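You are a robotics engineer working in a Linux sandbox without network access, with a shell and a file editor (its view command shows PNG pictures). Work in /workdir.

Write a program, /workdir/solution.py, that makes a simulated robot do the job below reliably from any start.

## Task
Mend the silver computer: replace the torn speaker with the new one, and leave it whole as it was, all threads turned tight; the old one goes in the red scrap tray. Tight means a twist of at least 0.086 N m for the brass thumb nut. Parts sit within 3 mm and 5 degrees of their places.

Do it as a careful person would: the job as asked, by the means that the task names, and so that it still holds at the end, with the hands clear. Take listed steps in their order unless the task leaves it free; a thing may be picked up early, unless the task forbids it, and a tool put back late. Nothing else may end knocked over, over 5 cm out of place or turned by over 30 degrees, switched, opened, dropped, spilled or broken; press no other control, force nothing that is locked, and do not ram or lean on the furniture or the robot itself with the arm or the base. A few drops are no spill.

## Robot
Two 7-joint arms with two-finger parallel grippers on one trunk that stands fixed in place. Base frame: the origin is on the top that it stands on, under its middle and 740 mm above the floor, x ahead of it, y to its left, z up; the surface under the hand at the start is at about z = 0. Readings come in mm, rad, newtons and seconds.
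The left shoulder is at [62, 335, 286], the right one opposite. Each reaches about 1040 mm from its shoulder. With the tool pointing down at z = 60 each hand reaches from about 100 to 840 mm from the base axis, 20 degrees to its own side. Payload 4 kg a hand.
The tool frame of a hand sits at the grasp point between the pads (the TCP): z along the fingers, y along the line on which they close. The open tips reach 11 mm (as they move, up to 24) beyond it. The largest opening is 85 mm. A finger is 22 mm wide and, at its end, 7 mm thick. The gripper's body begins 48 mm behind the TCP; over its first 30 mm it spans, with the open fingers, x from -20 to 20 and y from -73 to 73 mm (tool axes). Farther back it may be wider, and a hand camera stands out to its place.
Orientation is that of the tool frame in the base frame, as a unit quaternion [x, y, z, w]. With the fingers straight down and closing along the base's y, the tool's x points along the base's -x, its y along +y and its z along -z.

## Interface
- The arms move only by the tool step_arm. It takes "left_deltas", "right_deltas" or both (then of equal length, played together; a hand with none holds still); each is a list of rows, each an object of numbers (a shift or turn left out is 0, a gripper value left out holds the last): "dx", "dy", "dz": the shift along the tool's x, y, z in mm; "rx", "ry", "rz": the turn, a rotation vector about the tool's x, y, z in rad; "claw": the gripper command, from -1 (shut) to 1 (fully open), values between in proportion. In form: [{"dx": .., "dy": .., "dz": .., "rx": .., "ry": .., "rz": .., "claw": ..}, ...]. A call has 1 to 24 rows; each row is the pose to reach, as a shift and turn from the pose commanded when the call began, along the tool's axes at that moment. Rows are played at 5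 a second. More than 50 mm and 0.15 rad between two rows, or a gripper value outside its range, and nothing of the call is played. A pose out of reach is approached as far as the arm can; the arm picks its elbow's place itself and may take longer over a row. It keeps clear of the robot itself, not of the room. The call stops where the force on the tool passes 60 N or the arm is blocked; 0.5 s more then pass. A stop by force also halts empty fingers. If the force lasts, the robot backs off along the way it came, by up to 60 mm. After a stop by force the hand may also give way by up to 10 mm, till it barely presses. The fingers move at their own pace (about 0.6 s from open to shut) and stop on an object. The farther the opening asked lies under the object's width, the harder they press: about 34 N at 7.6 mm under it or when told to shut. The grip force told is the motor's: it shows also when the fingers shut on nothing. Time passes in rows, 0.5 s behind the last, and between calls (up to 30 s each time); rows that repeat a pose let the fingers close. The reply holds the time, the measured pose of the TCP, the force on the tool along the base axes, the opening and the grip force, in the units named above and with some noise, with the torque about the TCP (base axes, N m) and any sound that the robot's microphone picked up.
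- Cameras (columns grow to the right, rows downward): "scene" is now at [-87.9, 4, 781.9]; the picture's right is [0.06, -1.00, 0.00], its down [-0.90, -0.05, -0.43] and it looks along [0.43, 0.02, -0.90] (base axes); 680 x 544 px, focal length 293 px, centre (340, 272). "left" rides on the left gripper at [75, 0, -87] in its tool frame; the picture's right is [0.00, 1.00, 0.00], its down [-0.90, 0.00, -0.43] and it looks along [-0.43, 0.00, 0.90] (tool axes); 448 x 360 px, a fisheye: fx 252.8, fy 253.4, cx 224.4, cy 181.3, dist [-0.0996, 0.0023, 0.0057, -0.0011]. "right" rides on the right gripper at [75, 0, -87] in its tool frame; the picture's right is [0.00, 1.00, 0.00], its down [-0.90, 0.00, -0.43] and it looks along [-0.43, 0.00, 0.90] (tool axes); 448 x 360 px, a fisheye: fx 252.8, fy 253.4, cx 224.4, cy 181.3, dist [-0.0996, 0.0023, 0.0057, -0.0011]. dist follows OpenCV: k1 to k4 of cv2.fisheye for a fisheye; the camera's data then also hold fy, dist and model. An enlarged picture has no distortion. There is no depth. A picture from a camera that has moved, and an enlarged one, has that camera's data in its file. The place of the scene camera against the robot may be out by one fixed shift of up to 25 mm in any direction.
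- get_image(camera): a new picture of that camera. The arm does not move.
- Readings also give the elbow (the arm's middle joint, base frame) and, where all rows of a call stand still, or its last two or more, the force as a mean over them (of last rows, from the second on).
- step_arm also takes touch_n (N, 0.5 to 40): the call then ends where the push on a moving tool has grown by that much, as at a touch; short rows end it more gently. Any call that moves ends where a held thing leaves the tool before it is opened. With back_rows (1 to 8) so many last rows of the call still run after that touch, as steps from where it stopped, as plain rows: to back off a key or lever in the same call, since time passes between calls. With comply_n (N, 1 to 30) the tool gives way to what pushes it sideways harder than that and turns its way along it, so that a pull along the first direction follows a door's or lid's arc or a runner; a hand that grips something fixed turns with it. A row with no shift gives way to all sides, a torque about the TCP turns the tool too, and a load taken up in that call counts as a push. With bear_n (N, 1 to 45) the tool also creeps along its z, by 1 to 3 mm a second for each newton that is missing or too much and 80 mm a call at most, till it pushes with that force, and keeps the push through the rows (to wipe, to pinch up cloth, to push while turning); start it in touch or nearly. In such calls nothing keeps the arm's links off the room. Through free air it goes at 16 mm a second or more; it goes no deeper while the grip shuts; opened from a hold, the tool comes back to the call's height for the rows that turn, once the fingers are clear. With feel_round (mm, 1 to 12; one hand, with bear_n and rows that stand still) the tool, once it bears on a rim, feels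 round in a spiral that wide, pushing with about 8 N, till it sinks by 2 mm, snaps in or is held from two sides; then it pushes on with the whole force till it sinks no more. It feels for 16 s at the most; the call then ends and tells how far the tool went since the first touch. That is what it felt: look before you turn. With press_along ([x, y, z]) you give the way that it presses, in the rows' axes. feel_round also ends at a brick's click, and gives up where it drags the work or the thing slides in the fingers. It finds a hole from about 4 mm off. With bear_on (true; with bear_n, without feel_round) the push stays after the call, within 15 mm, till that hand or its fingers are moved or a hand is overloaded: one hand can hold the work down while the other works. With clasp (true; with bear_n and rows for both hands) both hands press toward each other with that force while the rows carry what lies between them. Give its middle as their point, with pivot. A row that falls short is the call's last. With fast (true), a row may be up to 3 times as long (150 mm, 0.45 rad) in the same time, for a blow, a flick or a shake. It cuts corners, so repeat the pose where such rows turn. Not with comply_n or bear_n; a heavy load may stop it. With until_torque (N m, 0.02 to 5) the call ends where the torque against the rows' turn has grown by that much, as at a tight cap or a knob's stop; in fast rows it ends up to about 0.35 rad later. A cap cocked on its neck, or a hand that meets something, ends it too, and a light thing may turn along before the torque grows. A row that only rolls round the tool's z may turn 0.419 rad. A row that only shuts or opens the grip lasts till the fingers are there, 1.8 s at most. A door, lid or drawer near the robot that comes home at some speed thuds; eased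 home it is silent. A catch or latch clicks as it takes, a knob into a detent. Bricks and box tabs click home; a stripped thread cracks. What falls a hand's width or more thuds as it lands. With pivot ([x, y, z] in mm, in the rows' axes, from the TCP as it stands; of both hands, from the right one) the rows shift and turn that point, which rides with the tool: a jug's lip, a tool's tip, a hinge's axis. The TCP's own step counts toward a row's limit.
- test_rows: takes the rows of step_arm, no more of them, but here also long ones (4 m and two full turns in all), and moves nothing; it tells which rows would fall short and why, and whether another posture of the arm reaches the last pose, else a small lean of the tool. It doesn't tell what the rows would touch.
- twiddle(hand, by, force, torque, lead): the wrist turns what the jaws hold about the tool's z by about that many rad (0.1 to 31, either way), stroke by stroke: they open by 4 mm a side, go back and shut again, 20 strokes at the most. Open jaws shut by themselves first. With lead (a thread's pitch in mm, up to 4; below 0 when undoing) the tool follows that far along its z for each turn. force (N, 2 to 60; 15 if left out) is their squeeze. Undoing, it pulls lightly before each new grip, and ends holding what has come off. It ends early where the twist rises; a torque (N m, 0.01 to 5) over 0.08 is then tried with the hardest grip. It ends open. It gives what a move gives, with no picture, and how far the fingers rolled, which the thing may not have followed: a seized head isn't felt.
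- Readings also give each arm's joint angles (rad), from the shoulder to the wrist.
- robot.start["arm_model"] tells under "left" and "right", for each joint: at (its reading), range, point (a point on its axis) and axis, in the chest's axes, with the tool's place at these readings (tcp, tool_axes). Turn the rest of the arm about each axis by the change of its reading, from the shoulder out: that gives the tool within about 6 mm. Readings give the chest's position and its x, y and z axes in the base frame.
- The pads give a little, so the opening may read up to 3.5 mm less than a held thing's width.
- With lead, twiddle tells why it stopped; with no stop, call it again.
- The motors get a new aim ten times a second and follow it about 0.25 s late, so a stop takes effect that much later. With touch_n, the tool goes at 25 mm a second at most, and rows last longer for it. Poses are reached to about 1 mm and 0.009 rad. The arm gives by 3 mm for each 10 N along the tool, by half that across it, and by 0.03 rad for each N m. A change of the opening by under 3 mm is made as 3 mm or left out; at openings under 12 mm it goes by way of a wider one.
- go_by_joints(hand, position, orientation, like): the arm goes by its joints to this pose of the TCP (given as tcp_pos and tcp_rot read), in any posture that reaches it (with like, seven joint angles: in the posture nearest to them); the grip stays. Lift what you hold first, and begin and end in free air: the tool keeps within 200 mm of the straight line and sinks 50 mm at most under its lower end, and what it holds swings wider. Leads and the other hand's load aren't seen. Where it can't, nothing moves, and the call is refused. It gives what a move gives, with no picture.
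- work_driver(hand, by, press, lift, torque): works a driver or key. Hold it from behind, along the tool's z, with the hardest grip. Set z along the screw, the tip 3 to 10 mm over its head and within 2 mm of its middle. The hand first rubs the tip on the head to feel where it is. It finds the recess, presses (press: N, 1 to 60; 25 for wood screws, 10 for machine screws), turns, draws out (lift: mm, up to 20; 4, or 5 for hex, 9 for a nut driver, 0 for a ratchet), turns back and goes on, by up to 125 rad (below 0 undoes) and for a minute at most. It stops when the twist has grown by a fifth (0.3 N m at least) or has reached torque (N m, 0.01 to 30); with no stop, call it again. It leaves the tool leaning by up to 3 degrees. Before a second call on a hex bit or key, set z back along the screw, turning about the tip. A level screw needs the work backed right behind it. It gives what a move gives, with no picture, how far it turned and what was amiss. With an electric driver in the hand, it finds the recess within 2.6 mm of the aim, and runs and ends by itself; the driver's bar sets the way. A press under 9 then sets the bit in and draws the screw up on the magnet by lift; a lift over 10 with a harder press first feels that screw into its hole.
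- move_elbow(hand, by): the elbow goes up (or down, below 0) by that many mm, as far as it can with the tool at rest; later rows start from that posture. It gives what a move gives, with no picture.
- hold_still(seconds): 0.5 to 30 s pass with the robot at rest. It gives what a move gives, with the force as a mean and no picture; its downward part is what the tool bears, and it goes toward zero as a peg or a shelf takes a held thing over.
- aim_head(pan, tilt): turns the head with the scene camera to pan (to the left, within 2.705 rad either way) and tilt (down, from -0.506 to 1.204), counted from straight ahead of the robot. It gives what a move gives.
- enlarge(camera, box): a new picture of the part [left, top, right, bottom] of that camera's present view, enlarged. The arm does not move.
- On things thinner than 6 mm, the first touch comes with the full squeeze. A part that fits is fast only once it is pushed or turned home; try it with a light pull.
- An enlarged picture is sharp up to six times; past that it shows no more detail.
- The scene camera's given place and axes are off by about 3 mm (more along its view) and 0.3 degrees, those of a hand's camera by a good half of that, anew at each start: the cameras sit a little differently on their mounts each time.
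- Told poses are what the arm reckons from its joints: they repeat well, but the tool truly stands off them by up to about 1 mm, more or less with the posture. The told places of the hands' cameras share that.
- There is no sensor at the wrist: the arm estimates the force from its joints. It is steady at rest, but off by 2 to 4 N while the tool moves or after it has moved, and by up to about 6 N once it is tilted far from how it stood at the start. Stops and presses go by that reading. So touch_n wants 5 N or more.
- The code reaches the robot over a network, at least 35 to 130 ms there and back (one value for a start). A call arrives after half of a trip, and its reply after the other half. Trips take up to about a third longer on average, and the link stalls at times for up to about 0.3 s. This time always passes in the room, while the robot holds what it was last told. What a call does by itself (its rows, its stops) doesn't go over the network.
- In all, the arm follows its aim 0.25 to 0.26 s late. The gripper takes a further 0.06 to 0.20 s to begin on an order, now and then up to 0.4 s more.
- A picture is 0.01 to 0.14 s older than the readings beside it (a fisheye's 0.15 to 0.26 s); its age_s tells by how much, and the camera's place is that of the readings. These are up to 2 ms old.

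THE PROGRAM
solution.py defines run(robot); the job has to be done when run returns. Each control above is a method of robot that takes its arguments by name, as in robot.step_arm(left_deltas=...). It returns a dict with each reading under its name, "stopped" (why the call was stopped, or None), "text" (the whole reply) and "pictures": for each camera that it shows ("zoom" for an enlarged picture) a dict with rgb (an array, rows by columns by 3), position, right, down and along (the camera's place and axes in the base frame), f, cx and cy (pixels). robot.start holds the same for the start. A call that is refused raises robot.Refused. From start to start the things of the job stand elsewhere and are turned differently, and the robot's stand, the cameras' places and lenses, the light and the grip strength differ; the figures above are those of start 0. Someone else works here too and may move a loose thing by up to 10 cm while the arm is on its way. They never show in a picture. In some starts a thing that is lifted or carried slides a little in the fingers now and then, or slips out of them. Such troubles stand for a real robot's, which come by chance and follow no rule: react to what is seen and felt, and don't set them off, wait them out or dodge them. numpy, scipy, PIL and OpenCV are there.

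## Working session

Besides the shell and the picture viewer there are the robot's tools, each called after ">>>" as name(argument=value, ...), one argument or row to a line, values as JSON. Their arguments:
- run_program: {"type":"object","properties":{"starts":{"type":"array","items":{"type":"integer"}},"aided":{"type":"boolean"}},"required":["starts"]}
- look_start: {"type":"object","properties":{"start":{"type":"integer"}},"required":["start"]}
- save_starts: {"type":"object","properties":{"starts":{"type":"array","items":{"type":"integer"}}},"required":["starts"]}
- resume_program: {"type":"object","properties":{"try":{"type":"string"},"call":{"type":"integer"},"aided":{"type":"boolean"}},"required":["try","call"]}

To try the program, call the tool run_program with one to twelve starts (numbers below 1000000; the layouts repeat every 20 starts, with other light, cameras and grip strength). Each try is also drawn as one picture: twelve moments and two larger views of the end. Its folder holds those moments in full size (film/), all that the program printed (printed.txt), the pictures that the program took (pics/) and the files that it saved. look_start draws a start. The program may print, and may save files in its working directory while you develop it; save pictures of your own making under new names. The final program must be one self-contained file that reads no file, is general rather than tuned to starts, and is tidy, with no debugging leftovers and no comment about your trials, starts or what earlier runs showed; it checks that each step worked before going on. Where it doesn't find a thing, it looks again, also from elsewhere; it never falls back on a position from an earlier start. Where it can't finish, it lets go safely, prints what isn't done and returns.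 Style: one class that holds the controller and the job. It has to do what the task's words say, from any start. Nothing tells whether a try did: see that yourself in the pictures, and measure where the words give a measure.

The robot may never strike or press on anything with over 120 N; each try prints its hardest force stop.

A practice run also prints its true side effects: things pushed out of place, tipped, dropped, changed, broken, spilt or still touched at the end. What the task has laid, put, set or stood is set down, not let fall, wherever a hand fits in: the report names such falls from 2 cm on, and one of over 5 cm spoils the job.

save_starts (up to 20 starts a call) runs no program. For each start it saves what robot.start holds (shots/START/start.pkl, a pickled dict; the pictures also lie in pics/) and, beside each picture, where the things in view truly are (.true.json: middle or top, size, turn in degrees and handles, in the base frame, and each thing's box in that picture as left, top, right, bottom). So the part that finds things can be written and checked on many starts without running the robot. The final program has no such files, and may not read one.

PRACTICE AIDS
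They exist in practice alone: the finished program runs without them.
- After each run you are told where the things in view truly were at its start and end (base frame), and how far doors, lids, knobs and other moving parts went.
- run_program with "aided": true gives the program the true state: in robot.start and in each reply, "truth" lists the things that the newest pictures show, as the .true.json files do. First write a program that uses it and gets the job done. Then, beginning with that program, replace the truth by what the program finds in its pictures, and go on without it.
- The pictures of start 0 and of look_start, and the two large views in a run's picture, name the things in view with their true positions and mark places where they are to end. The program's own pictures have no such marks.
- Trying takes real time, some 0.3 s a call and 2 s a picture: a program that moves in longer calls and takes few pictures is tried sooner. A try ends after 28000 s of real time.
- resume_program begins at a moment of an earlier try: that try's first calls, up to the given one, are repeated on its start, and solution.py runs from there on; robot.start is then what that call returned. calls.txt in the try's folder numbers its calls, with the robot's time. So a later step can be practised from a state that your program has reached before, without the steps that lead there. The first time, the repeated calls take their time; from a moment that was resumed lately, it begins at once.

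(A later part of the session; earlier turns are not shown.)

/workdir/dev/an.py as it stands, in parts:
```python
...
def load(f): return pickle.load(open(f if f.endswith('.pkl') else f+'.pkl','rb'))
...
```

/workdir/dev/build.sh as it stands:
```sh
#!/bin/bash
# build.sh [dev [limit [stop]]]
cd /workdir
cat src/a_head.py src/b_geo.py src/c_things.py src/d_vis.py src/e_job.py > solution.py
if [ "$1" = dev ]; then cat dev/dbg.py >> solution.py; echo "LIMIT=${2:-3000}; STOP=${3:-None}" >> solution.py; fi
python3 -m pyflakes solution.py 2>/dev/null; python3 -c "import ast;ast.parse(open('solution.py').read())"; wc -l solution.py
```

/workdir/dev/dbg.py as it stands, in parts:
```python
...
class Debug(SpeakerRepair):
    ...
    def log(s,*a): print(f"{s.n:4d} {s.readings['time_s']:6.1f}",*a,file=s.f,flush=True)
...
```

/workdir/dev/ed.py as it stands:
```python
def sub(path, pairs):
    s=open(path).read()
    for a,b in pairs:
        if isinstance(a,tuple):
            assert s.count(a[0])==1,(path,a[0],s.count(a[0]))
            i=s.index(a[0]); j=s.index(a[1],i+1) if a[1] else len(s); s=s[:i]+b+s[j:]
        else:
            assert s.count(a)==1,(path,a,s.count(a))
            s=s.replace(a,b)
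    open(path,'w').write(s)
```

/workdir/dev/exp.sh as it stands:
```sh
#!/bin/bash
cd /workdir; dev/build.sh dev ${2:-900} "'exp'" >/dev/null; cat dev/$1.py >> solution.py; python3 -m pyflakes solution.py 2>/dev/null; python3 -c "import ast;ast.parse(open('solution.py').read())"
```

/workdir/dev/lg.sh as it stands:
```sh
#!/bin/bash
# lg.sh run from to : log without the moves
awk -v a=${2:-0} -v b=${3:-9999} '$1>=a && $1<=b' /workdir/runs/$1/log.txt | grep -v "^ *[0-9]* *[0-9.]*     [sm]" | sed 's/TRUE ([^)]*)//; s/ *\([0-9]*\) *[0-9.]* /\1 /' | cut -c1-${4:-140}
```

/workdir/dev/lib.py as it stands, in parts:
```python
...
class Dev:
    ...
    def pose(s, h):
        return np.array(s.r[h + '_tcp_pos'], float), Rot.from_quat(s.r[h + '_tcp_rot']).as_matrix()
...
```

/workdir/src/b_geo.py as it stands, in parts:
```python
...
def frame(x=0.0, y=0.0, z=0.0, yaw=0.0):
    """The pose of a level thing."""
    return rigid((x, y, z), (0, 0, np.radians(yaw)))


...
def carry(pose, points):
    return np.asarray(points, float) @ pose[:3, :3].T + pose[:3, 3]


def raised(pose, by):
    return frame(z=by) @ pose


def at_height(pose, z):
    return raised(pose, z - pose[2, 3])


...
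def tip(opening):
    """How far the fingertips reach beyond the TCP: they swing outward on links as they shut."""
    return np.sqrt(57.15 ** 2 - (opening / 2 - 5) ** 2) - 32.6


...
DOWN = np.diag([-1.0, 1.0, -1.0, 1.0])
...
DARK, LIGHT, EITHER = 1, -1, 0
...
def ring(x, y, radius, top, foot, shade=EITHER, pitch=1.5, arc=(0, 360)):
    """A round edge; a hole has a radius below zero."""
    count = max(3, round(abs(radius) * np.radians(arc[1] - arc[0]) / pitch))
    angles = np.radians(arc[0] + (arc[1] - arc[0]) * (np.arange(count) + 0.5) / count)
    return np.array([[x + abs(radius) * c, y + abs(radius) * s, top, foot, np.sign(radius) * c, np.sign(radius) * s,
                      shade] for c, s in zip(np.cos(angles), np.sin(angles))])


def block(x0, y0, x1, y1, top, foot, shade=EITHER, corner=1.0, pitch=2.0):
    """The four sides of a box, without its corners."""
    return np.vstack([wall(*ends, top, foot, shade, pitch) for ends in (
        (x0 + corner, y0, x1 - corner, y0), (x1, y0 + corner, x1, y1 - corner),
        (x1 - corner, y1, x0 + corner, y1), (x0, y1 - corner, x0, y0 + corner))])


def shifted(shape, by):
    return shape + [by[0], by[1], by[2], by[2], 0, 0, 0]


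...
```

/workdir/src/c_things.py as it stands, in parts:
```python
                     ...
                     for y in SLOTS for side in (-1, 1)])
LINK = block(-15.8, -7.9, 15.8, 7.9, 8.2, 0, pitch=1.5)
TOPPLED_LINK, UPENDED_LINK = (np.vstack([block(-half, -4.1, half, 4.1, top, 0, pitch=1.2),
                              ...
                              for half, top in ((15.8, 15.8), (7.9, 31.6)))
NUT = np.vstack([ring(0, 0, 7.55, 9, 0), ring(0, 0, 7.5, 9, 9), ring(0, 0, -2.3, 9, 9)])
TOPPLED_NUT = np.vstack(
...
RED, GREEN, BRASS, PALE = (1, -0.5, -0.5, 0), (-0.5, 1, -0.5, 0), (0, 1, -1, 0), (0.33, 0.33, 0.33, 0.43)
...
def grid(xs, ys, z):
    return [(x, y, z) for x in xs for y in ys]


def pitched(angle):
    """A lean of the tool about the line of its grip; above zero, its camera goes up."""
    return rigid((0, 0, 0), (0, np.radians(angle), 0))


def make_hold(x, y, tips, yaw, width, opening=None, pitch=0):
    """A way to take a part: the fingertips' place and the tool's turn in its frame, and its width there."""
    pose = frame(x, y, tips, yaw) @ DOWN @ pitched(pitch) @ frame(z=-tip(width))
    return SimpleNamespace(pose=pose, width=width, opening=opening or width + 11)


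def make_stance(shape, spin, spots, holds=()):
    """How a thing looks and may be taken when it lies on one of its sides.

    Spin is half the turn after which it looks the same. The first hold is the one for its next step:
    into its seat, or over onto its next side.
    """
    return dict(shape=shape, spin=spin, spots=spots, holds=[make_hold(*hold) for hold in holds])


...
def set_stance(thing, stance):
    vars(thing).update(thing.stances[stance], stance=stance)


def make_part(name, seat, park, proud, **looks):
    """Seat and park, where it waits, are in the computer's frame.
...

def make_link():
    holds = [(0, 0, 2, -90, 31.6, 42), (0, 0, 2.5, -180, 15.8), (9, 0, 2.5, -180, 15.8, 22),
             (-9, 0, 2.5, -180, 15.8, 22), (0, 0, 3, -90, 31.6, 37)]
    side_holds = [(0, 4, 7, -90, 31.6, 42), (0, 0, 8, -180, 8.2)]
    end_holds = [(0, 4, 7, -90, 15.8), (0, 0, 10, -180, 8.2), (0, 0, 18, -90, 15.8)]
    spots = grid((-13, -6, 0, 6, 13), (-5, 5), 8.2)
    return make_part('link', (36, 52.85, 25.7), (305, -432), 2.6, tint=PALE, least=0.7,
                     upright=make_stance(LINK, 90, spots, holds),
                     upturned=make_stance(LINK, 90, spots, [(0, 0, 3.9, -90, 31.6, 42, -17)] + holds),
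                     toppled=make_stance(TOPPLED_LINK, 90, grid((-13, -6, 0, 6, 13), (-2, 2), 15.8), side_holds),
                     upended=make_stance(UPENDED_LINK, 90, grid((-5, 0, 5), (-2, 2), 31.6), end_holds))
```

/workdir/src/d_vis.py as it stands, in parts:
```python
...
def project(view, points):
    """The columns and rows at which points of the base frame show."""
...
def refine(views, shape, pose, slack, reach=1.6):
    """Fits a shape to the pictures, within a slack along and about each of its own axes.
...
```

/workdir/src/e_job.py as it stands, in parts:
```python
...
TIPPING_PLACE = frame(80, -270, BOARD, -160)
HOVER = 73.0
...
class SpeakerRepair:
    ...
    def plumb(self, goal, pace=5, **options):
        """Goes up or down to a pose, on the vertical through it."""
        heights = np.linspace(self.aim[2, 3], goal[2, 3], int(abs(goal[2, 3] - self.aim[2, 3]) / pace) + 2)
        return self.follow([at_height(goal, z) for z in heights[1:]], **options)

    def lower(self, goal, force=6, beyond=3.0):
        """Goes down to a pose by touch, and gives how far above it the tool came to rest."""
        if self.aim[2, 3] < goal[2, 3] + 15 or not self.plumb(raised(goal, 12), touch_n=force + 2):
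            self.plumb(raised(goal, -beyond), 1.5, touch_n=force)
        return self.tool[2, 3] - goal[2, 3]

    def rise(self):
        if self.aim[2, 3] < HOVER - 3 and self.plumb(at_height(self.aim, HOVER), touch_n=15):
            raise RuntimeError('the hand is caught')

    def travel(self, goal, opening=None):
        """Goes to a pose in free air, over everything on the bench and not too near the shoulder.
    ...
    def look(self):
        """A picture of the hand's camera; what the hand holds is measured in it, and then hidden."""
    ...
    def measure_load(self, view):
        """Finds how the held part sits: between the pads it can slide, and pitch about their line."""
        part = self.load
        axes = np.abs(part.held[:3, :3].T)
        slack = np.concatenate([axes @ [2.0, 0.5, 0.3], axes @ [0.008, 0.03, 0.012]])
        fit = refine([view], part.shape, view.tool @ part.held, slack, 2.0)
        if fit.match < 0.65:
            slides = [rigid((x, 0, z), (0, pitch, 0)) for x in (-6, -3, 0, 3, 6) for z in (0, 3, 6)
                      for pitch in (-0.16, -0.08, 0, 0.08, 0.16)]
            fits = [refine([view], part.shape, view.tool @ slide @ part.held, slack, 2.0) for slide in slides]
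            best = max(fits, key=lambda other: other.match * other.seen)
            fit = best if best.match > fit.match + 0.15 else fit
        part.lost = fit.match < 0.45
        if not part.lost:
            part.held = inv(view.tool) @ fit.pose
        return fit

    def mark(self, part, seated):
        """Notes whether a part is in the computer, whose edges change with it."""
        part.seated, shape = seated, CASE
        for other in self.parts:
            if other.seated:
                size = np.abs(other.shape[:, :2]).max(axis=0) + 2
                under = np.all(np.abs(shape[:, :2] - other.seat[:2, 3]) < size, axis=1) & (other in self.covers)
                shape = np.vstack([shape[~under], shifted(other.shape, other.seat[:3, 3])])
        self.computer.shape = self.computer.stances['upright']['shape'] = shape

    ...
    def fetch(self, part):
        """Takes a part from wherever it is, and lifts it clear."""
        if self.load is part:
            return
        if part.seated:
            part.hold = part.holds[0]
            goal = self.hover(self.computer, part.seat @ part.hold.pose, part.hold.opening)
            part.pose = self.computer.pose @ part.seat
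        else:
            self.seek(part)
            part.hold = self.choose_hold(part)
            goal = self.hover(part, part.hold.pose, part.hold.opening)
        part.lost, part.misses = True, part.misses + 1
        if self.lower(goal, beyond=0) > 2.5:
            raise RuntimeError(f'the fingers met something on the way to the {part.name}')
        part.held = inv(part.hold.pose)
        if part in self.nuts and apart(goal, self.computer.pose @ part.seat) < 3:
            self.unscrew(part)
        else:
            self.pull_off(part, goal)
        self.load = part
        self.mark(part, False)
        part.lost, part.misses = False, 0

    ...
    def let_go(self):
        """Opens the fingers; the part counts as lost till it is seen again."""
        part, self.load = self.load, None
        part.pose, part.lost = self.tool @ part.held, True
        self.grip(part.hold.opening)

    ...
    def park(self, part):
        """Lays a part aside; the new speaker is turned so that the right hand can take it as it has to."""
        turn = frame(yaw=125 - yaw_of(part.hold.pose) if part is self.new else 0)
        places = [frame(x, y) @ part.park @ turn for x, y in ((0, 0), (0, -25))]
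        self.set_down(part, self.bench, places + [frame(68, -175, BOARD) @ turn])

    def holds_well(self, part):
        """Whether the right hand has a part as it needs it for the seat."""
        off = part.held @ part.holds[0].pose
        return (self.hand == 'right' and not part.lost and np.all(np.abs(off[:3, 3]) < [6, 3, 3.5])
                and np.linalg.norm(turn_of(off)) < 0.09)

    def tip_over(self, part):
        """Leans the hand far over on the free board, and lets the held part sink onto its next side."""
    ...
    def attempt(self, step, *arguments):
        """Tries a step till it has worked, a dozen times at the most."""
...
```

```bash
cd /workdir && python3 - <<'EOF'
exec(open('dev/ed.py').read())
s=open('src/c_things.py').read()
a=s.index("LINK = block(-15.8"); b=s.index("NUT = np.vstack([ring(0, 0, 7.55")
s=s[:a]+s[b:]
a=s.index("def make_link():")
s=s[:a]+'''def make_link():
    def lying(x, y, top, holds):
        spots = grid(np.linspace(-0.8, 0.8, 5) * x, (-0.63 * y, 0.63 * y), top)
        return make_stance(block(-x, -y, x, y, top, 0, pitch=1.5), 90, spots, holds,
                           [block(-x, -y, x, y, top, top, LIGHT, pitch=1.5)])

    holds = [(0, 0, 2, -90, 31.6, 42), (0, 0, 2.5, -180, 15.8), (9, 0, 2.5, -180, 15.8, 22),
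             (-9, 0, 2.5, -180, 15.8, 22), (0, 0, 3, -90, 31.6, 37)]
    return make_part('link', (36, 52.85, 25.7), (305, -432), 2.6, tint=PALE, least=0.62,
                     upright=lying(15.8, 7.9, 8.2, holds),
                     upturned=lying(15.8, 7.9, 8.2, [(0, 0, 3.9, -90, 31.6, 42, -17)] + holds),
                     toppled=lying(15.8, 4.1, 15.8, [(0, 4, 7, -90, 31.6, 42), (0, 0, 8, -180, 8.2)]),
                     upended=lying(7.9, 4.1, 31.6, [(0, 4, 7, -90, 15.8), (0, 0, 10, -180, 8.2), (0, 0, 18, -90, 15.8)]))
'''
open('src/c_things.py','w').write(s)
sub('src/c_things.py',[
("def make_stance(shape, spin, spots, holds=()):","def make_stance(body, spin, spots, holds=(), face=()):"),
("""    into its seat, or over onto its next side.
""","""    into its seat, or over onto its next side. The edges of its face show only from above.
"""),
("    return dict(shape=shape, spin=spin, spots=spots, holds=[make_hold(*hold) for hold in holds])",
"    return dict(body=body, shape=np.vstack([body, *face]), spin=spin, spots=spots,\n                holds=[make_hold(*hold) for hold in holds])")])
sub('src/e_job.py',[
("fit = refine([view], part.shape, view.tool @ part.held, slack, 2.0)","fit = refine([view], part.body, view.tool @ part.held, slack, 2.0)"),
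("fits = [refine([view], part.shape, view.tool @ slide","fits = [refine([view], part.body, view.tool @ slide"),
("shifted(other.shape, other.seat[:3, 3])","shifted(other.body, other.seat[:3, 3])"),
("if self.lower(goal, beyond=0) > 2.5:","if self.lower(goal, beyond=0 if part.seated else min(3, part.misses - 1)) > 2.5:"),
])
EOF
time OMP_NUM_THREADS=1 timeout 560 python3 dev/t9.py 023_start52 022_start27 022_start30 021_start1 =link | cut -c1-130
python3 - <<'EOF'
import pickle
for n in range(20):
    s=pickle.load(open(f'/workdir/shots/{n}/start.pkl','rb')); print(n,s['right_tcp_pos'],end='; ')
EOF
```

```text
023_52 v18 link old (507,-300,0.2 y-0 t9) new upright(507,-299,0.1 y-0 t0) m0.91 w0.87 [([508.0, -300.0, 4.0], 0, [0.0, 8.0])] 15s
023_52 v20 link old (542,-259,5.0 y1 t1) new upright(507,-299,0.1 y1 t0) m0.91 w0.87 [([508.0, -300.0, 4.0], 0, [0.0, 8.0])] 22s
023_52 v22 link old (532,-240,3.4 y1 t0) new upright(507,-299,0.1 y0 t0) m0.81 w0.66 [([508.0, -300.0, 4.0], 0, [0.0, 8.0])] 13s
023_52 v24 link old (542,-221,6.0 y1 t1) new upright(507,-297,4.2 y1 t2) m0.86 w0.85 [([508.0, -300.0, 4.0], 0, [0.0, 8.0])] 22s
023_52 v26 link old (542,-222,5.8 y1 t4) new upright(507,-299,0.2 y1 t0) m0.79 w0.75 [([508.0, -300.0, 4.0], 0, [0.0, 8.0])] 18s
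023_52 v28 link old (541,-233,-0.0 y0 t0) new upright(507,-300,0.1 y1 t0) m0.81 w0.78 [([508.0, -300.0, 4.0], 0, [0.0, 8.0])] 14s
023_52 v30 link old (541,-232,4.2 y1 t6) new upright(507,-298,1.8 y0 t1) m0.79 w0.75 [([508.0, -300.0, 4.0], 0, [0.0, 8.0])] 18s
022_27 v9 link old (483,-264,0.4 y-1 t5) new upright(483,-263,0.0 y-0 t0) m0.84 w0.77 [([483.0, -264.0, 4.0], 0, [0.0, 8.0])] 14s
022_27 v12 link old (484,-265,0.9 y-0 t17) new upright(484,-264,-0.1 y-0 t0) m0.87 w0.85 [([483.0, -264.0, 4.0], 0, [0.0, 8.0])] 1
022_27 v15 link old (483,-264,-0.1 y-1 t15) new upright(484,-263,-0.2 y-1 t0) m0.94 w0.93 [([483.0, -264.0, 4.0], 0, [0.0, 8.0])] 
022_27 v18 link old (486,-265,-0.5 y-3 t1) new upright(486,-265,-0.1 y-3 t0) m0.86 w0.82 [([486.0, -266.0, 4.0], 0, [0.0, 8.0])] 1
022_27 v21 link old (487,-262,0.1 y-0 t18) new upright(487,-260,-0.1 y-1 t0) m0.88 w0.86 [([487.0, -261.0, 4.0], 0, [0.0, 8.0])] 1
022_27 v24 link old (487,-260,-0.9 y-1 t2) new upright(487,-260,-0.2 y-1 t0) m0.88 w0.87 [([487.0, -261.0, 4.0], 0, [0.0, 8.0])] 1
022_30 v9 link old (438,-89,12.1 y9 t6) new upright(439,-89,11.8 y9 t0) m0.88 w0.86 [([438.0, -89.0, 16.0], 0, [12.0, 20.0])] 19s
021_1 v62 link old (329,348,31.4 y83 t13) new upright(238,183,23.7 y0 t2) m0.90 w0.85 [([238.0, 183.0, 30.0], 0, [26.0, 34.0])] 17
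0 [442.3, -126.4, 274.0]; 1 [446.0, -112.1, 329.0]; 2 [503.8, -203.8, 272.8]; 3 [369.5, -69.7, 346.6]; 4 [376.3, -9.2, 348.7]; 5 [496.3, -220.7, 259.4]; 6 [435.8, -145.6, 250.9]; 7 [444.6, -116.8, 330.5]; 8 [365.9, -88.0, 330.3]; 9 [445.1, -116.7, 313.4]; 10 [507.8, -194.9, 254.1]; 11 [455.8, -58.3, 273.1]; 12 [536.1, -92.9, 255.1]; 13 [366.2, -86.1, 348.1]; 14 [446.0, -111.2, 299.8]; 15 [481.8, -252.3, 320.1]; 16 [445.2, -113.4, 309.3]; 17 [456.5, -54.6, 247.8]; 18 [481.6, -251.8, 251.1]; 19 [432.2, -156.6, 309.6]; 
real	2m5.575s
user	3m23.840s
sys	0m3.076s
```

```bash
cd /workdir && cat > dev/e15.py <<'EOF'

def exp(d):
    link,guard,nut=d.clips[1],d.clips[0],d.nuts[1]
    kind={376:'nut',482:'nut',536:'link',436:'end'}[round(d.robot.start['right_tcp_pos'][0])]
    fails=[0]
    def go(step,*a):
        def counted(*b):
            try: step(*b)
            except (RuntimeError,d.robot.Refused):
                fails[0]+=1
                if fails[0]>6: raise SystemExit
                raise
        counted.__name__=step.__name__
        if not d.attempt(counted,*a): raise SystemExit
    def zoom(part):
        v=d.look(); uv=project(v,carry(part.pose,[0,0,8])); box=[int(x) for x in np.r_[uv-[45,36],uv+[45,36]]]
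        r=d.robot.enlarge(camera='right',box=box); p=r['pictures']['zoom']
        pickle.dump(dict(picture=p,view=d.vn,pose=part.pose,mount=d.mounts['right'],told=d.told_mounts['right']),open(f'zoom{d.vn}.pkl','wb')); d.log('zoom',d.vn,box,p['rgb'].shape,[t for t in d.truth if 'link' in t['name']])
    def turn(part):
        for _ in range(8):
            d.fetch(part)
            if part.stance=='upright': return d.park(part)
            if d.holds_well(part): d.tip_over(part)
            else: d.park(part)
    go(d.survey); go(d.take_off,link)
    if kind=='nut':
        go(d.take_off,guard); go(d.take_off,nut)
        set_stance(nut,'upturned'); go(turn,nut); go(d.fit,nut); go(d.tighten,nut)
    if kind=='link':
        zoom(link); link.pose=link.pose@frame(yaw=180); link.misses=1
        go(d.fit,link); zoom(link); go(d.take_off,link)
        set_stance(link,'upturned'); go(turn,link); zoom(link); go(d.fit,link); zoom(link)
    if kind=='end':
        def upend(part):
            part.holds=[make_hold(0,0,3.9,-180,15.8,26,-17)]; part.pose=part.pose; d.fetch(part)
            place=d.bench.pose@TIPPING_PLACE
            goal=place@frame(yaw=-90)@DOWN@pitched(70)@frame(16,0,-tip(15.8))
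            d.travel(at_height(goal,HOVER)); d.lower(goal,beyond=8); d.plumb(raised(d.aim,0.5)); d.let_go(); set_stance(part,'upright'); part.pose=place; part.fallen=True; d.rise()
        link.pose=link.pose@frame(yaw=0)
        go(upend,link); go(d.take_off,link); go(d.fit,link); zoom(link)
    go(d.clear_hands)
EOF
dev/exp.sh e15 1500
```

```text
(no output)
```

>>> run_program(
  starts=[44,46,52,58],
  aided=true,
)

```text
start 44: the program crashed; ended at 0 s after 0 calls; force stops 0; side effects: none; picture: runs/024_start44/film.png
truly, at the start (base frame, mm): new speaker middle [153.0, -98.0, 14.0], turned -74.0 degrees; speaker bracket middle [201.0, 180.0, 30.0], turned -90.0 degrees; brass thumb nut middle [153.0, 180.0, 33.0], turned -90.0 degrees; brass thumb nut middle [249.0, 180.0, 33.0], turned -90.0 degrees; green speaker guard middle [216.0, 111.0, 23.0], turned -90.0 degrees; white speaker link middle [237.0, 233.0, 30.0], turned -90.0 degrees; torn speaker middle [202.0, 165.0, 20.0], turned -90.0 degrees; red scrap tray top [386.0, -91.0, 12.0], turned -90.0 degrees; red scrap tray middle [386.0, -91.0, 18.0], turned -90.0 degrees; speaker leaflet middle [575.0, 246.0, 133.0], turned -88.0 degrees; silver computer middle [259.0, 239.0, 22.0], turned -90.0 degrees; repair work board middle [301.0, 209.0, 4.0], turned -90.0 degrees
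truly, at the end (base frame, mm): new speaker middle [153.0, -98.0, 14.0], turned -74.0 degrees; speaker bracket middle [201.0, 180.0, 30.0], turned -90.0 degrees; brass thumb nut middle [153.0, 180.0, 33.0], turned -90.0 degrees; brass thumb nut middle [249.0, 180.0, 33.0], turned -90.0 degrees; green speaker guard middle [216.0, 111.0, 23.0], turned -90.0 degrees; white speaker link middle [237.0, 233.0, 30.0], turned -90.0 degrees; torn speaker middle [202.0, 165.0, 20.0], turned -90.0 degrees; red scrap tray top [386.0, -91.0, 12.0], turned -90.0 degrees; red scrap tray middle [386.0, -91.0, 18.0], turned -90.0 degrees; speaker leaflet middle [575.0, 246.0, 133.0], turned -88.0 degrees; silver computer middle [259.0, 239.0, 22.0], turned -90.0 degrees; repair work board middle [301.0, 209.0, 4.0], turned -90.0 degrees
Traceback (most recent call last):
  File "solution.py", line 1243, in run
    if STOP=='exp': exp(d)
                    ~~~^^^
  File "solution.py", line 1251, in exp
    kind={376:'nut',482:'nut',536:'link',436:'end'}[round(d.robot.start['right_tcp_pos'][0])]
         ~~~~~~~~~~~~~~~~~~~~~~~~~~~~~~~~~~~~~~~~~~^^^^^^^^^^^^^^^^^^^^^^^^^^^^^^^^^^^^^^^^^^
KeyError: 455

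start 46: the program crashed; ended at 0 s after 0 calls; force stops 0; side effects: none; picture: runs/024_start46/film.png
truly, at the start (base frame, mm): new speaker middle [198.0, -134.0, 14.0], turned -71.0 degrees; speaker bracket middle [251.0, 130.0, 30.0], turned -90.0 degrees; brass thumb nut middle [203.0, 130.0, 33.0], turned -90.0 degrees; brass thumb nut middle [299.0, 130.0, 33.0], turned -90.0 degrees; green speaker guard middle [266.0, 61.0, 23.0], turned -90.0 degrees; white speaker link middle [287.0, 183.0, 30.0], turned -90.0 degrees; torn speaker middle [253.0, 115.0, 20.0], turned -90.0 degrees; red scrap tray top [436.0, -141.0, 12.0], turned -90.0 degrees; red scrap tray middle [436.0, -141.0, 18.0], turned -90.0 degrees; speaker leaflet middle [617.0, 170.0, 133.0], turned -90.0 degrees; silver computer middle [309.0, 189.0, 22.0], turned -90.0 degrees; repair work board middle [351.0, 159.0, 4.0], turned -90.0 degrees
truly, at the end (base frame, mm): new speaker middle [198.0, -134.0, 14.0], turned -71.0 degrees; speaker bracket middle [251.0, 130.0, 30.0], turned -90.0 degrees; brass thumb nut middle [203.0, 130.0, 33.0], turned -90.0 degrees; brass thumb nut middle [299.0, 130.0, 33.0], turned -90.0 degrees; green speaker guard middle [266.0, 61.0, 23.0], turned -90.0 degrees; white speaker link middle [287.0, 183.0, 30.0], turned -90.0 degrees; torn speaker middle [253.0, 115.0, 20.0], turned -90.0 degrees; red scrap tray top [436.0, -141.0, 12.0], turned -90.0 degrees; red scrap tray middle [436.0, -141.0, 18.0], turned -90.0 degrees; speaker leaflet middle [617.0, 170.0, 133.0], turned -90.0 degrees; silver computer middle [309.0, 189.0, 22.0], turned -90.0 degrees; repair work board middle [351.0, 159.0, 4.0], turned -90.0 degrees
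Traceback (most recent call last):
  File "solution.py", line 1243, in run
    if STOP=='exp': exp(d)
                    ~~~^^^
  File "solution.py", line 1251, in exp
    kind={376:'nut',482:'nut',536:'link',436:'end'}[round(d.robot.start['right_tcp_pos'][0])]
         ~~~~~~~~~~~~~~~~~~~~~~~~~~~~~~~~~~~~~~~~~~^^^^^^^^^^^^^^^^^^^^^^^^^^^^^^^^^^^^^^^^^^
KeyError: 434

start 52: the program crashed; ended at 0 s after 0 calls; force stops 0; side effects: none; picture: runs/024_start52/film.png
truly, at the start (base frame, mm): new speaker middle [151.0, -143.0, 14.0], turned 62.0 degrees; speaker bracket middle [201.0, 130.0, 30.0], turned -90.0 degrees; brass thumb nut middle [153.0, 130.0, 33.0], turned -90.0 degrees; brass thumb nut middle [249.0, 130.0, 33.0], turned -90.0 degrees; green speaker guard middle [216.0, 61.0, 23.0], turned -90.0 degrees; white speaker link middle [237.0, 183.0, 30.0], turned -90.0 degrees; torn speaker middle [203.0, 115.0, 20.0], turned -90.0 degrees; red scrap tray top [386.0, -141.0, 12.0], turned -90.0 degrees; red scrap tray middle [386.0, -141.0, 18.0], turned -90.0 degrees; speaker leaflet middle [567.0, 170.0, 133.0], turned -90.0 degrees; silver computer middle [259.0, 189.0, 22.0], turned -90.0 degrees; repair work board middle [301.0, 159.0, 4.0], turned -90.0 degrees
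truly, at the end (base frame, mm): new speaker middle [151.0, -143.0, 14.0], turned 62.0 degrees; speaker bracket middle [201.0, 130.0, 30.0], turned -90.0 degrees; brass thumb nut middle [153.0, 130.0, 33.0], turned -90.0 degrees; brass thumb nut middle [249.0, 130.0, 33.0], turned -90.0 degrees; green speaker guard middle [216.0, 61.0, 23.0], turned -90.0 degrees; white speaker link middle [237.0, 183.0, 30.0], turned -90.0 degrees; torn speaker middle [203.0, 115.0, 20.0], turned -90.0 degrees; red scrap tray top [386.0, -141.0, 12.0], turned -90.0 degrees; red scrap tray middle [386.0, -141.0, 18.0], turned -90.0 degrees; speaker leaflet middle [567.0, 170.0, 133.0], turned -90.0 degrees; silver computer middle [259.0, 189.0, 22.0], turned -90.0 degrees; repair work board middle [301.0, 159.0, 4.0], turned -90.0 degrees
Traceback (most recent call last):
  File "solution.py", line 1243, in run
    if STOP=='exp': exp(d)
                    ~~~^^^
  File "solution.py", line 1251, in exp
    kind={376:'nut',482:'nut',536:'link',436:'end'}[round(d.robot.start['right_tcp_pos'][0])]
         ~~~~~~~~~~~~~~~~~~~~~~~~~~~~~~~~~~~~~~~~~~^^^^^^^^^^^^^^^^^^^^^^^^^^^^^^^^^^^^^^^^^^
KeyError: 451

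start 58: the program crashed; ended at 0 s after 0 calls; force stops 0; side effects: none; picture: runs/024_start58/film.png
truly, at the start (base frame, mm): new speaker middle [172.0, -198.0, 14.0], turned 78.0 degrees; speaker bracket middle [201.0, 80.0, 30.0], turned -90.0 degrees; brass thumb nut middle [153.0, 80.0, 33.0], turned -90.0 degrees; brass thumb nut middle [249.0, 80.0, 33.0], turned -90.0 degrees; green speaker guard middle [216.0, 11.0, 23.0], turned -90.0 degrees; white speaker link middle [237.0, 133.0, 30.0], turned -90.0 degrees; torn speaker middle [203.0, 65.0, 20.0], turned -90.0 degrees; red scrap tray top [386.0, -191.0, 12.0], turned -90.0 degrees; speaker leaflet middle [574.0, 117.0, 133.0], turned -90.0 degrees; silver computer middle [259.0, 139.0, 22.0], turned -90.0 degrees; repair work board middle [301.0, 109.0, 4.0], turned -90.0 degrees; red scrap tray middle [386.0, -191.0, 18.0], turned -90.0 degrees
truly, at the end (base frame, mm): new speaker middle [172.0, -198.0, 14.0], turned 78.0 degrees; speaker bracket middle [201.0, 80.0, 30.0], turned -90.0 degrees; brass thumb nut middle [153.0, 80.0, 33.0], turned -90.0 degrees; brass thumb nut middle [249.0, 80.0, 33.0], turned -90.0 degrees; green speaker guard middle [216.0, 11.0, 23.0], turned -90.0 degrees; white speaker link middle [237.0, 133.0, 30.0], turned -90.0 degrees; torn speaker middle [203.0, 65.0, 20.0], turned -90.0 degrees; red scrap tray top [386.0, -191.0, 12.0], turned -90.0 degrees; speaker leaflet middle [574.0, 117.0, 133.0], turned -90.0 degrees; silver computer middle [259.0, 139.0, 22.0], turned -90.0 degrees; repair work board middle [301.0, 109.0, 4.0], turned -90.0 degrees; red scrap tray middle [386.0, -191.0, 18.0], turned -90.0 degrees
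Traceback (most recent call last):
  File "solution.py", line 1243, in run
    if STOP=='exp': exp(d)
                    ~~~^^^
  File "solution.py", line 1251, in exp
    kind={376:'nut',482:'nut',536:'link',436:'end'}[round(d.robot.start['right_tcp_pos'][0])]
         ~~~~~~~~~~~~~~~~~~~~~~~~~~~~~~~~~~~~~~~~~~^^^^^^^^^^^^^^^^^^^^^^^^^^^^^^^^^^^^^^^^^^
KeyError: 487
```

```bash
cd /workdir && sed -i "s/{376:'nut',482:'nut',536:'link',436:'end'}/{455:'nut',487:'nut',451:'link',434:'end'}/" dev/e15.py && dev/exp.sh e15 1500
```

```text
(no output)
```

>>> run_program(
  starts=[44,46,52,58],
  aided=true,
)

```text
start 44: the program ran to its end; ended at 589 s after 272 calls; force stops 0; side effects: sr scrap is still touched; picture: runs/025_start44/film.png
truly, at the start (base frame, mm): new speaker middle [153.0, -98.0, 14.0], turned -74.0 degrees; speaker bracket middle [201.0, 180.0, 30.0], turned -90.0 degrees; brass thumb nut middle [153.0, 180.0, 33.0], turned -90.0 degrees; brass thumb nut middle [249.0, 180.0, 33.0], turned -90.0 degrees; green speaker guard middle [216.0, 111.0, 23.0], turned -90.0 degrees; white speaker link middle [237.0, 233.0, 30.0], turned -90.0 degrees; torn speaker middle [202.0, 165.0, 20.0], turned -90.0 degrees; red scrap tray top [386.0, -91.0, 12.0], turned -90.0 degrees; red scrap tray middle [386.0, -91.0, 18.0], turned -90.0 degrees; speaker leaflet middle [575.0, 246.0, 133.0], turned -88.0 degrees; silver computer middle [259.0, 239.0, 22.0], turned -90.0 degrees; repair work board middle [301.0, 209.0, 4.0], turned -90.0 degrees
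truly, at the end (base frame, mm): new speaker middle [153.0, -98.0, 14.0], turned -74.0 degrees; speaker bracket middle [200.0, 180.0, 31.0], turned -90.0 degrees; brass thumb nut middle [153.0, 180.0, 33.0], turned -90.0 degrees; brass thumb nut middle [451.0, -276.0, 5.0], turned -110.0 degrees; green speaker guard middle [539.0, -182.0, 6.0], turned -90.0 degrees; white speaker link middle [510.0, -250.0, 4.0], turned -90.0 degrees; torn speaker middle [203.0, 165.0, 20.0], turned -90.0 degrees; red scrap tray top [514.0, -248.0, 13.0], turned -91.0 degrees; red scrap tray middle [514.0, -249.0, 19.0], turned -91.0 degrees; purple cloth middle [325.0, 760.0, 14.0], its own corners [[207.0, 811.0, 12.0], [230.0, 702.0, 1.0], [376.0, 662.0, 1.0], [414.0, 871.0, 1.0]], 34% lying open; speaker leaflet middle [575.0, 246.0, 133.0], turned -88.0 degrees
Trouble: the thread of the far thumb nut does not catch.
Trouble: the far thumb nut slipped out of the fingers.
Trouble: the fingers met something on the way to the far thumb nut.
Trouble: there is no free place for the far thumb nut.
Trouble: the fingers met something on the way to the far thumb nut.
Trouble: the fingers met something on the way to the far thumb nut.
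calls 272 real 707

start 46: the program ran to its end; ended at 298 s after 118 calls; force stops 0; side effects: sr laptop is still touched; picture: runs/025_start46/film.png
truly, at the start (base frame, mm): new speaker middle [198.0, -134.0, 14.0], turned -71.0 degrees; speaker bracket middle [251.0, 130.0, 30.0], turned -90.0 degrees; brass thumb nut middle [203.0, 130.0, 33.0], turned -90.0 degrees; brass thumb nut middle [299.0, 130.0, 33.0], turned -90.0 degrees; green speaker guard middle [266.0, 61.0, 23.0], turned -90.0 degrees; white speaker link middle [287.0, 183.0, 30.0], turned -90.0 degrees; torn speaker middle [253.0, 115.0, 20.0], turned -90.0 degrees; red scrap tray top [436.0, -141.0, 12.0], turned -90.0 degrees; red scrap tray middle [436.0, -141.0, 18.0], turned -90.0 degrees; speaker leaflet middle [617.0, 170.0, 133.0], turned -90.0 degrees; silver computer middle [309.0, 189.0, 22.0], turned -90.0 degrees; repair work board middle [351.0, 159.0, 4.0], turned -90.0 degrees
truly, at the end (base frame, mm): new speaker middle [198.0, -134.0, 14.0], turned -71.0 degrees; speaker bracket middle [251.0, 130.0, 30.0], turned -90.0 degrees; brass thumb nut middle [203.0, 130.0, 33.0], turned -90.0 degrees; brass thumb nut middle [299.0, 130.0, 33.0], turned -90.0 degrees; green speaker guard middle [266.0, 61.0, 23.0], turned -90.0 degrees; white speaker link middle [332.0, -144.0, 24.0], turned -160.0 degrees; torn speaker middle [253.0, 115.0, 20.0], turned -90.0 degrees; red scrap tray top [436.0, -141.0, 12.0], turned -90.0 degrees; repair work board middle [351.0, 159.0, 4.0], turned -90.0 degrees; red scrap tray middle [436.0, -141.0, 18.0], turned -90.0 degrees; silver computer middle [309.0, 189.0, 22.0], turned -90.0 degrees; speaker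 leaflet middle [617.0, 170.0, 133.0], turned -90.0 degrees; purple cloth middle [375.0, 710.0, 14.0], its own corners [[257.0, 761.0, 12.0], [280.0, 652.0, 1.0], [426.0, 612.0, 1.0], [464.0, 821.0, 1.0]], 34% lying open
Trouble: the link slipped out of the fingers.
Trouble: the fingers met something on the way to the link.
Trouble: the fingers met something on the way to the link.
Trouble: the link is not where it was.
Trouble: the link is not where it was.
Trouble: the fingers met something on the way to the link.
calls 118 real 371

start 52: the program ran to its end; ended at 449 s after 227 calls; force stops 0; side effects: none; picture: runs/025_start52/film.png
truly, at the start (base frame, mm): new speaker middle [151.0, -143.0, 14.0], turned 62.0 degrees; speaker bracket middle [201.0, 130.0, 30.0], turned -90.0 degrees; brass thumb nut middle [153.0, 130.0, 33.0], turned -90.0 degrees; brass thumb nut middle [249.0, 130.0, 33.0], turned -90.0 degrees; green speaker guard middle [216.0, 61.0, 23.0], turned -90.0 degrees; white speaker link middle [237.0, 183.0, 30.0], turned -90.0 degrees; torn speaker middle [203.0, 115.0, 20.0], turned -90.0 degrees; red scrap tray top [386.0, -141.0, 12.0], turned -90.0 degrees; red scrap tray middle [386.0, -141.0, 18.0], turned -90.0 degrees; speaker leaflet middle [567.0, 170.0, 133.0], turned -90.0 degrees; silver computer middle [259.0, 189.0, 22.0], turned -90.0 degrees; repair work board middle [301.0, 159.0, 4.0], turned -90.0 degrees
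truly, at the end (base frame, mm): new speaker middle [151.0, -143.0, 14.0], turned 62.0 degrees; speaker bracket middle [201.0, 130.0, 30.0], turned -90.0 degrees; brass thumb nut middle [153.0, 130.0, 33.0], turned -90.0 degrees; brass thumb nut middle [249.0, 130.0, 33.0], turned -90.0 degrees; green speaker guard middle [216.0, 61.0, 23.0], turned -90.0 degrees; white speaker link middle [237.0, 183.0, 30.0], turned 90.0 degrees; torn speaker middle [203.0, 115.0, 20.0], turned -90.0 degrees; red scrap tray top [386.0, -141.0, 12.0], turned -90.0 degrees; red scrap tray middle [386.0, -141.0, 18.0], turned -90.0 degrees; purple cloth middle [325.0, 710.0, 14.0], its own corners [[207.0, 761.0, 12.0], [230.0, 652.0, 1.0], [376.0, 612.0, 1.0], [414.0, 821.0, 1.0]], 34% lying open; speaker leaflet middle [567.0, 170.0, 133.0], turned -90.0 degrees
calls 223 real 464

start 58: the program ran to its end; ended at 775 s after 291 calls; force stops 0; side effects: none; picture: runs/025_start58/film.png
truly, at the start (base frame, mm): new speaker middle [172.0, -198.0, 14.0], turned 78.0 degrees; speaker bracket middle [201.0, 80.0, 30.0], turned -90.0 degrees; brass thumb nut middle [153.0, 80.0, 33.0], turned -90.0 degrees; brass thumb nut middle [249.0, 80.0, 33.0], turned -90.0 degrees; green speaker guard middle [216.0, 11.0, 23.0], turned -90.0 degrees; white speaker link middle [237.0, 133.0, 30.0], turned -90.0 degrees; torn speaker middle [203.0, 65.0, 20.0], turned -90.0 degrees; red scrap tray top [386.0, -191.0, 12.0], turned -90.0 degrees; speaker leaflet middle [574.0, 117.0, 133.0], turned -90.0 degrees; silver computer middle [259.0, 139.0, 22.0], turned -90.0 degrees; repair work board middle [301.0, 109.0, 4.0], turned -90.0 degrees; red scrap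 tray middle [386.0, -191.0, 18.0], turned -90.0 degrees
truly, at the end (base frame, mm): new speaker middle [172.0, -198.0, 14.0], turned 78.0 degrees; speaker bracket middle [201.0, 80.0, 30.0], turned -90.0 degrees; brass thumb nut middle [153.0, 80.0, 33.0], turned -90.0 degrees; brass thumb nut middle [249.0, 80.0, 33.0], turned 92.0 degrees; green speaker guard middle [537.0, -284.0, 6.0], turned -90.0 degrees; white speaker link middle [508.0, -351.0, 4.0], turned -90.0 degrees; torn speaker middle [203.0, 65.0, 20.0], turned -90.0 degrees; red scrap tray top [386.0, -191.0, 12.0], turned -90.0 degrees; red scrap tray middle [386.0, -191.0, 18.0], turned -90.0 degrees; purple cloth middle [325.0, 660.0, 14.0], its own corners [[207.0, 711.0, 12.0], [230.0, 602.0, 1.0], [376.0, 562.0, 1.0], [414.0, 771.0, 1.0]], 34% lying open; speaker leaflet middle [574.0, 117.0, 133.0], turned -90.0 degrees
Trouble: the far thumb nut slipped out of the fingers.
Trouble: the thread of the far thumb nut does not catch.
Trouble: the far thumb nut slipped out of the fingers.
calls 291 real 860
```

```bash
cd /workdir && dev/lg.sh 025_start44 95 999 150 | grep -v cpu
```

```text
96 v13 spot far thumb nut (451.3,-250.0,-0.1 y0.4 t0.0) seen 1.00 match 1.00  tilt 0 ERR -0.7 0.0 -0.1 -0.0
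96 ===== turn far thumb nut real 239
96   hold right (-0.0,5.2,27.3 y-90.0 t17.0) 14.5 misses 0
98 v14 spot far thumb nut UPTURNED (451.4,-250.3,-0.2 y0.4 t0.0) seen 1.00 match 1.00  tilt 0 ERR -0.6 -0.3 -0.2 -0.0
100   lower gap 0.2 off [ 0.3 -0. ]
109   lower gap -0.3 off [-0.4  0. ]
119 v16 sight far thumb nut TOPPLED (280.9,-90.4,7.8 y-160.5 t0.0) seen 1.00 match 1.00  tilt 90 ERR -0.1 -0.4 -2.7 89.5
119   hold right (0.0,4.0,26.5 y-90.0 t0.0) 14.5 misses 0
122 v17 spot far thumb nut TOPPLED (281.2,-90.4,7.8 y-161.0 t0.0) seen 1.00 match 1.00  tilt 90 ERR 0.2 -0.4 -2.7 89.0
124   lower gap 0.1 off [-0.6 -0.5]
130   lower gap -0.5 off [-0.4 -0.2]
140 v19 sight far thumb nut (279.1,-85.5,7.9 y0.0 t0.0) seen 1.00 match 0.90  tilt 180 ERR 0.1 0.5 -0.6 0.0
140   hold right (0.0,0.0,26.2 y-90.0 t0.0) 14.5 misses 0
142 v20 spot far thumb nut (278.8,-85.3,7.8 y0.0 t0.0) seen 1.00 match 0.97  tilt 180 ERR -0.2 0.7 -0.7 0.0
144   lower gap -0.2 off [0.8 0.3]
149 v21 load far thumb nut (451.0,-251.7,47.2 y0.0 t0.6) seen 0.71 match 0.94  tilt 179 ERR -0.0 0.3 -1.3 -0.0
149       in hand [-0.9 -0.1 -0. ] [-0.   0.7 -0. ]
151   lower gap -1.1 off [0.3 0.5]
154 v22 spot far thumb nut (451.7,-250.1,-0.1 y-0.0 t0.0) seen 1.00 match 0.99  tilt 180 ERR -0.3 0.9 -0.6 0.0
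154 ===== fit far thumb nut real 395
154   hold right (0.0,0.0,26.2 y-90.0 t0.0) 14.5 misses 0
156 v23 spot far thumb nut (451.5,-250.2,-0.2 y-0.0 t0.0) seen 1.00 match 1.00  tilt 180 ERR -0.5 0.8 -0.7 0.0
158   lower gap -0.3 off [0.2 0.7]
163 v24 load far thumb nut (247.4,179.3,46.7 y0.1 t0.9) seen 0.67 match 0.90  tilt 180 ERR -0.6 0.2 -0.8 -0.0
163       in hand [-0.8 -0.2  0.8] [ 0.   0.8 -0. ]
163 v24 spot computer (200.3,179.8,-0.1 y0.1 t0.1) seen 0.68 match 0.81  tilt 0 ERR -0.7 -0.2 -0.1 0.1
165   lower gap 0.9 off [0.2 0.7]
172   lower gap -1.0 off [0.4 0.6]
179   lower gap 1.4 off [0.4 0.5]
186   lower gap -2.4 off [0.4 0.4]
186 !!!!! RuntimeError('the thread of the far thumb nut does not catch')
189 v25 load far thumb nut UPTURNED (452.2,-252.8,45.5 y0.2 t0.2) seen 0.66 match 0.96  tilt 180 ERR -0.8 -0.8 -3.0 0.0
189       in hand [-2.4 -0.1  0.9] [ 0.1  0.6 -0. ]
192   lower gap -2.7 off [0.1 0.2]
195 v26 spot far thumb nut UPTURNED (451.4,-249.2,-0.1 y0.2 t0.0) seen 1.00 match 0.97  tilt 180 ERR -0.6 0.8 -0.6 -0.0
195   hold right (-0.0,5.2,27.3 y-90.0 t17.0) 14.5 misses 0
197 v27 spot far thumb nut UPTURNED (451.5,-249.4,-0.2 y0.2 t0.0) seen 1.00 match 1.00  tilt 180 ERR -0.5 0.6 -0.7 -0.0
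199   lower gap 0.1 off [0.3 0.3]
205 !!!!! RuntimeError('the far thumb nut slipped out of the fingers')
209 v29 sight far thumb nut UPTURNED (322.2,-119.7,8.0 y0.0 t0.0) seen 1.00 match 0.89  tilt 180 ERR -0.8 0.3 -0.5 -0.0
209   hold right (-0.0,5.2,27.3 y-90.0 t17.0) 14.5 misses 0
211 v30 spot far thumb nut UPTURNED (322.0,-120.2,7.8 y0.0 t0.0) seen 1.00 match 0.95  tilt 180 ERR -1.0 -0.2 -0.7 -0.0
213   lower gap 2.8 off [0.4 0.2]
213 !!!!! RuntimeError('the fingers met something on the way to the far thumb nut')
218 v32 sight far thumb nut UPTURNED (322.2,-120.1,7.9 y0.8 t0.0) seen 1.00 match 0.90  tilt 180 ERR -0.8 -0.1 -0.6 0.0
218   hold right (0.0,0.0,26.2 y-90.0 t0.0) 14.5 misses 1
220 v33 spot far thumb nut UPTURNED (322.1,-119.9,7.8 y0.8 t0.0) seen 1.00 match 0.95  tilt 180 ERR -0.9 0.1 -0.7 0.0
222   lower gap 1.7 off [-0.3  0.4]
227 v34 load far thumb nut UPTURNED (449.8,-250.9,44.0 y0.5 t0.3) seen 0.85 match 0.95  tilt 178 ERR -0.2 0.2 -0.5 0.0
227       in hand [ 0.5 -1.5  2.3] [-0.1 -0.3  0. ]
229   lower gap 7.1 off [0.6 0.7]
232 v35 load far thumb nut UPTURNED (450.8,-275.6,43.4 y-0.2 t0.3) seen 0.81 match 0.95  tilt 178 ERR -0.2 0.5 -0.1 0.0
232       in hand [ 1.3 -1.8  2.5] [-0.  -0.8  0. ]
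234   lower gap 5.5 off [0.4 0.1]
237 v36 load far thumb nut UPTURNED (268.2,5.5,43.3 y-0.1 t0.1) seen 0.81 match 0.93  tilt 179 ERR -0.8 -0.5 -1.2 -0.0
237       in hand [ 1.1 -1.7  2.8] [ 0.1 -0.8  0. ]
238   lower gap 15.0 off [0.7 0.2]
238 !!!!! RuntimeError('there is no free place for the far thumb nut')
241 v37 load far thumb nut UPTURNED (451.9,-251.3,42.8 y0.4 t0.4) seen 0.81 match 0.95  tilt 178 ERR -0.1 -0.3 -0.7 -0.0
241       in hand [ 1.1 -1.6  3. ] [ 0.1 -1.3  0. ]
243   lower gap 6.2 off [0.7 0.4]
246 v38 load far thumb nut UPTURNED (450.9,-275.3,42.6 y-0.0 t0.1) seen 0.81 match 0.98  tilt 179 ERR -0.1 -0.3 -1.9 0.0
246       in hand [ 1.  -1.6  3.2] [ 0.2 -1.4  0. ]
248   lower gap 4.6 off [ 0.9 -0.1]
251 v39 spot far thumb nut UPTURNED (451.0,-275.1,-0.0 y0.3 t0.0) seen 1.00 match 0.96  tilt 180 ERR 0.0 0.9 -0.5 0.0
251   hold right (-0.0,5.2,27.3 y-90.0 t17.0) 14.5 misses 0
253 v40 spot far thumb nut UPTURNED (450.8,-275.2,-0.1 y0.3 t0.0) seen 1.00 match 1.00  tilt 180 ERR -0.2 0.8 -0.6 0.0
255   lower gap 8.5 off [ 0.9 -0.2]
255 !!!!! RuntimeError('the fingers met something on the way to the far thumb nut')
260 v42 sight far thumb nut UPTURNED (451.0,-275.2,-0.1 y0.2 t0.0) seen 1.00 match 0.86  tilt 180 ERR 0.0 0.8 -0.6 -0.0
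260   hold right (0.0,0.0,26.2 y-90.0 t0.0) 14.5 misses 1
262 v43 spot far thumb nut UPTURNED (450.7,-275.2,-0.1 y0.2 t0.0) seen 1.00 match 0.90  tilt 180 ERR -0.3 0.8 -0.6 -0.0
264   lower gap 7.5 off [ 0.1 -0.4]
264 !!!!! RuntimeError('the fingers met something on the way to the far thumb nut')
269 v45 sight far thumb nut UPTURNED (451.0,-275.1,-0.1 y0.2 t0.0) seen 1.00 match 0.82  tilt 180 ERR 0.0 0.9 -0.6 0.0
269   hold right (0.0,0.0,27.5 y-180.0 t0.0) 14.5 misses 2
271 v46 spot far thumb nut UPTURNED (451.0,-275.2,-0.1 y0.2 t0.0) seen 1.00 match 0.62  tilt 180 ERR 0.0 0.8 -0.6 0.0
272   lower gap 22.2 off [-0.8 -0.1]
```

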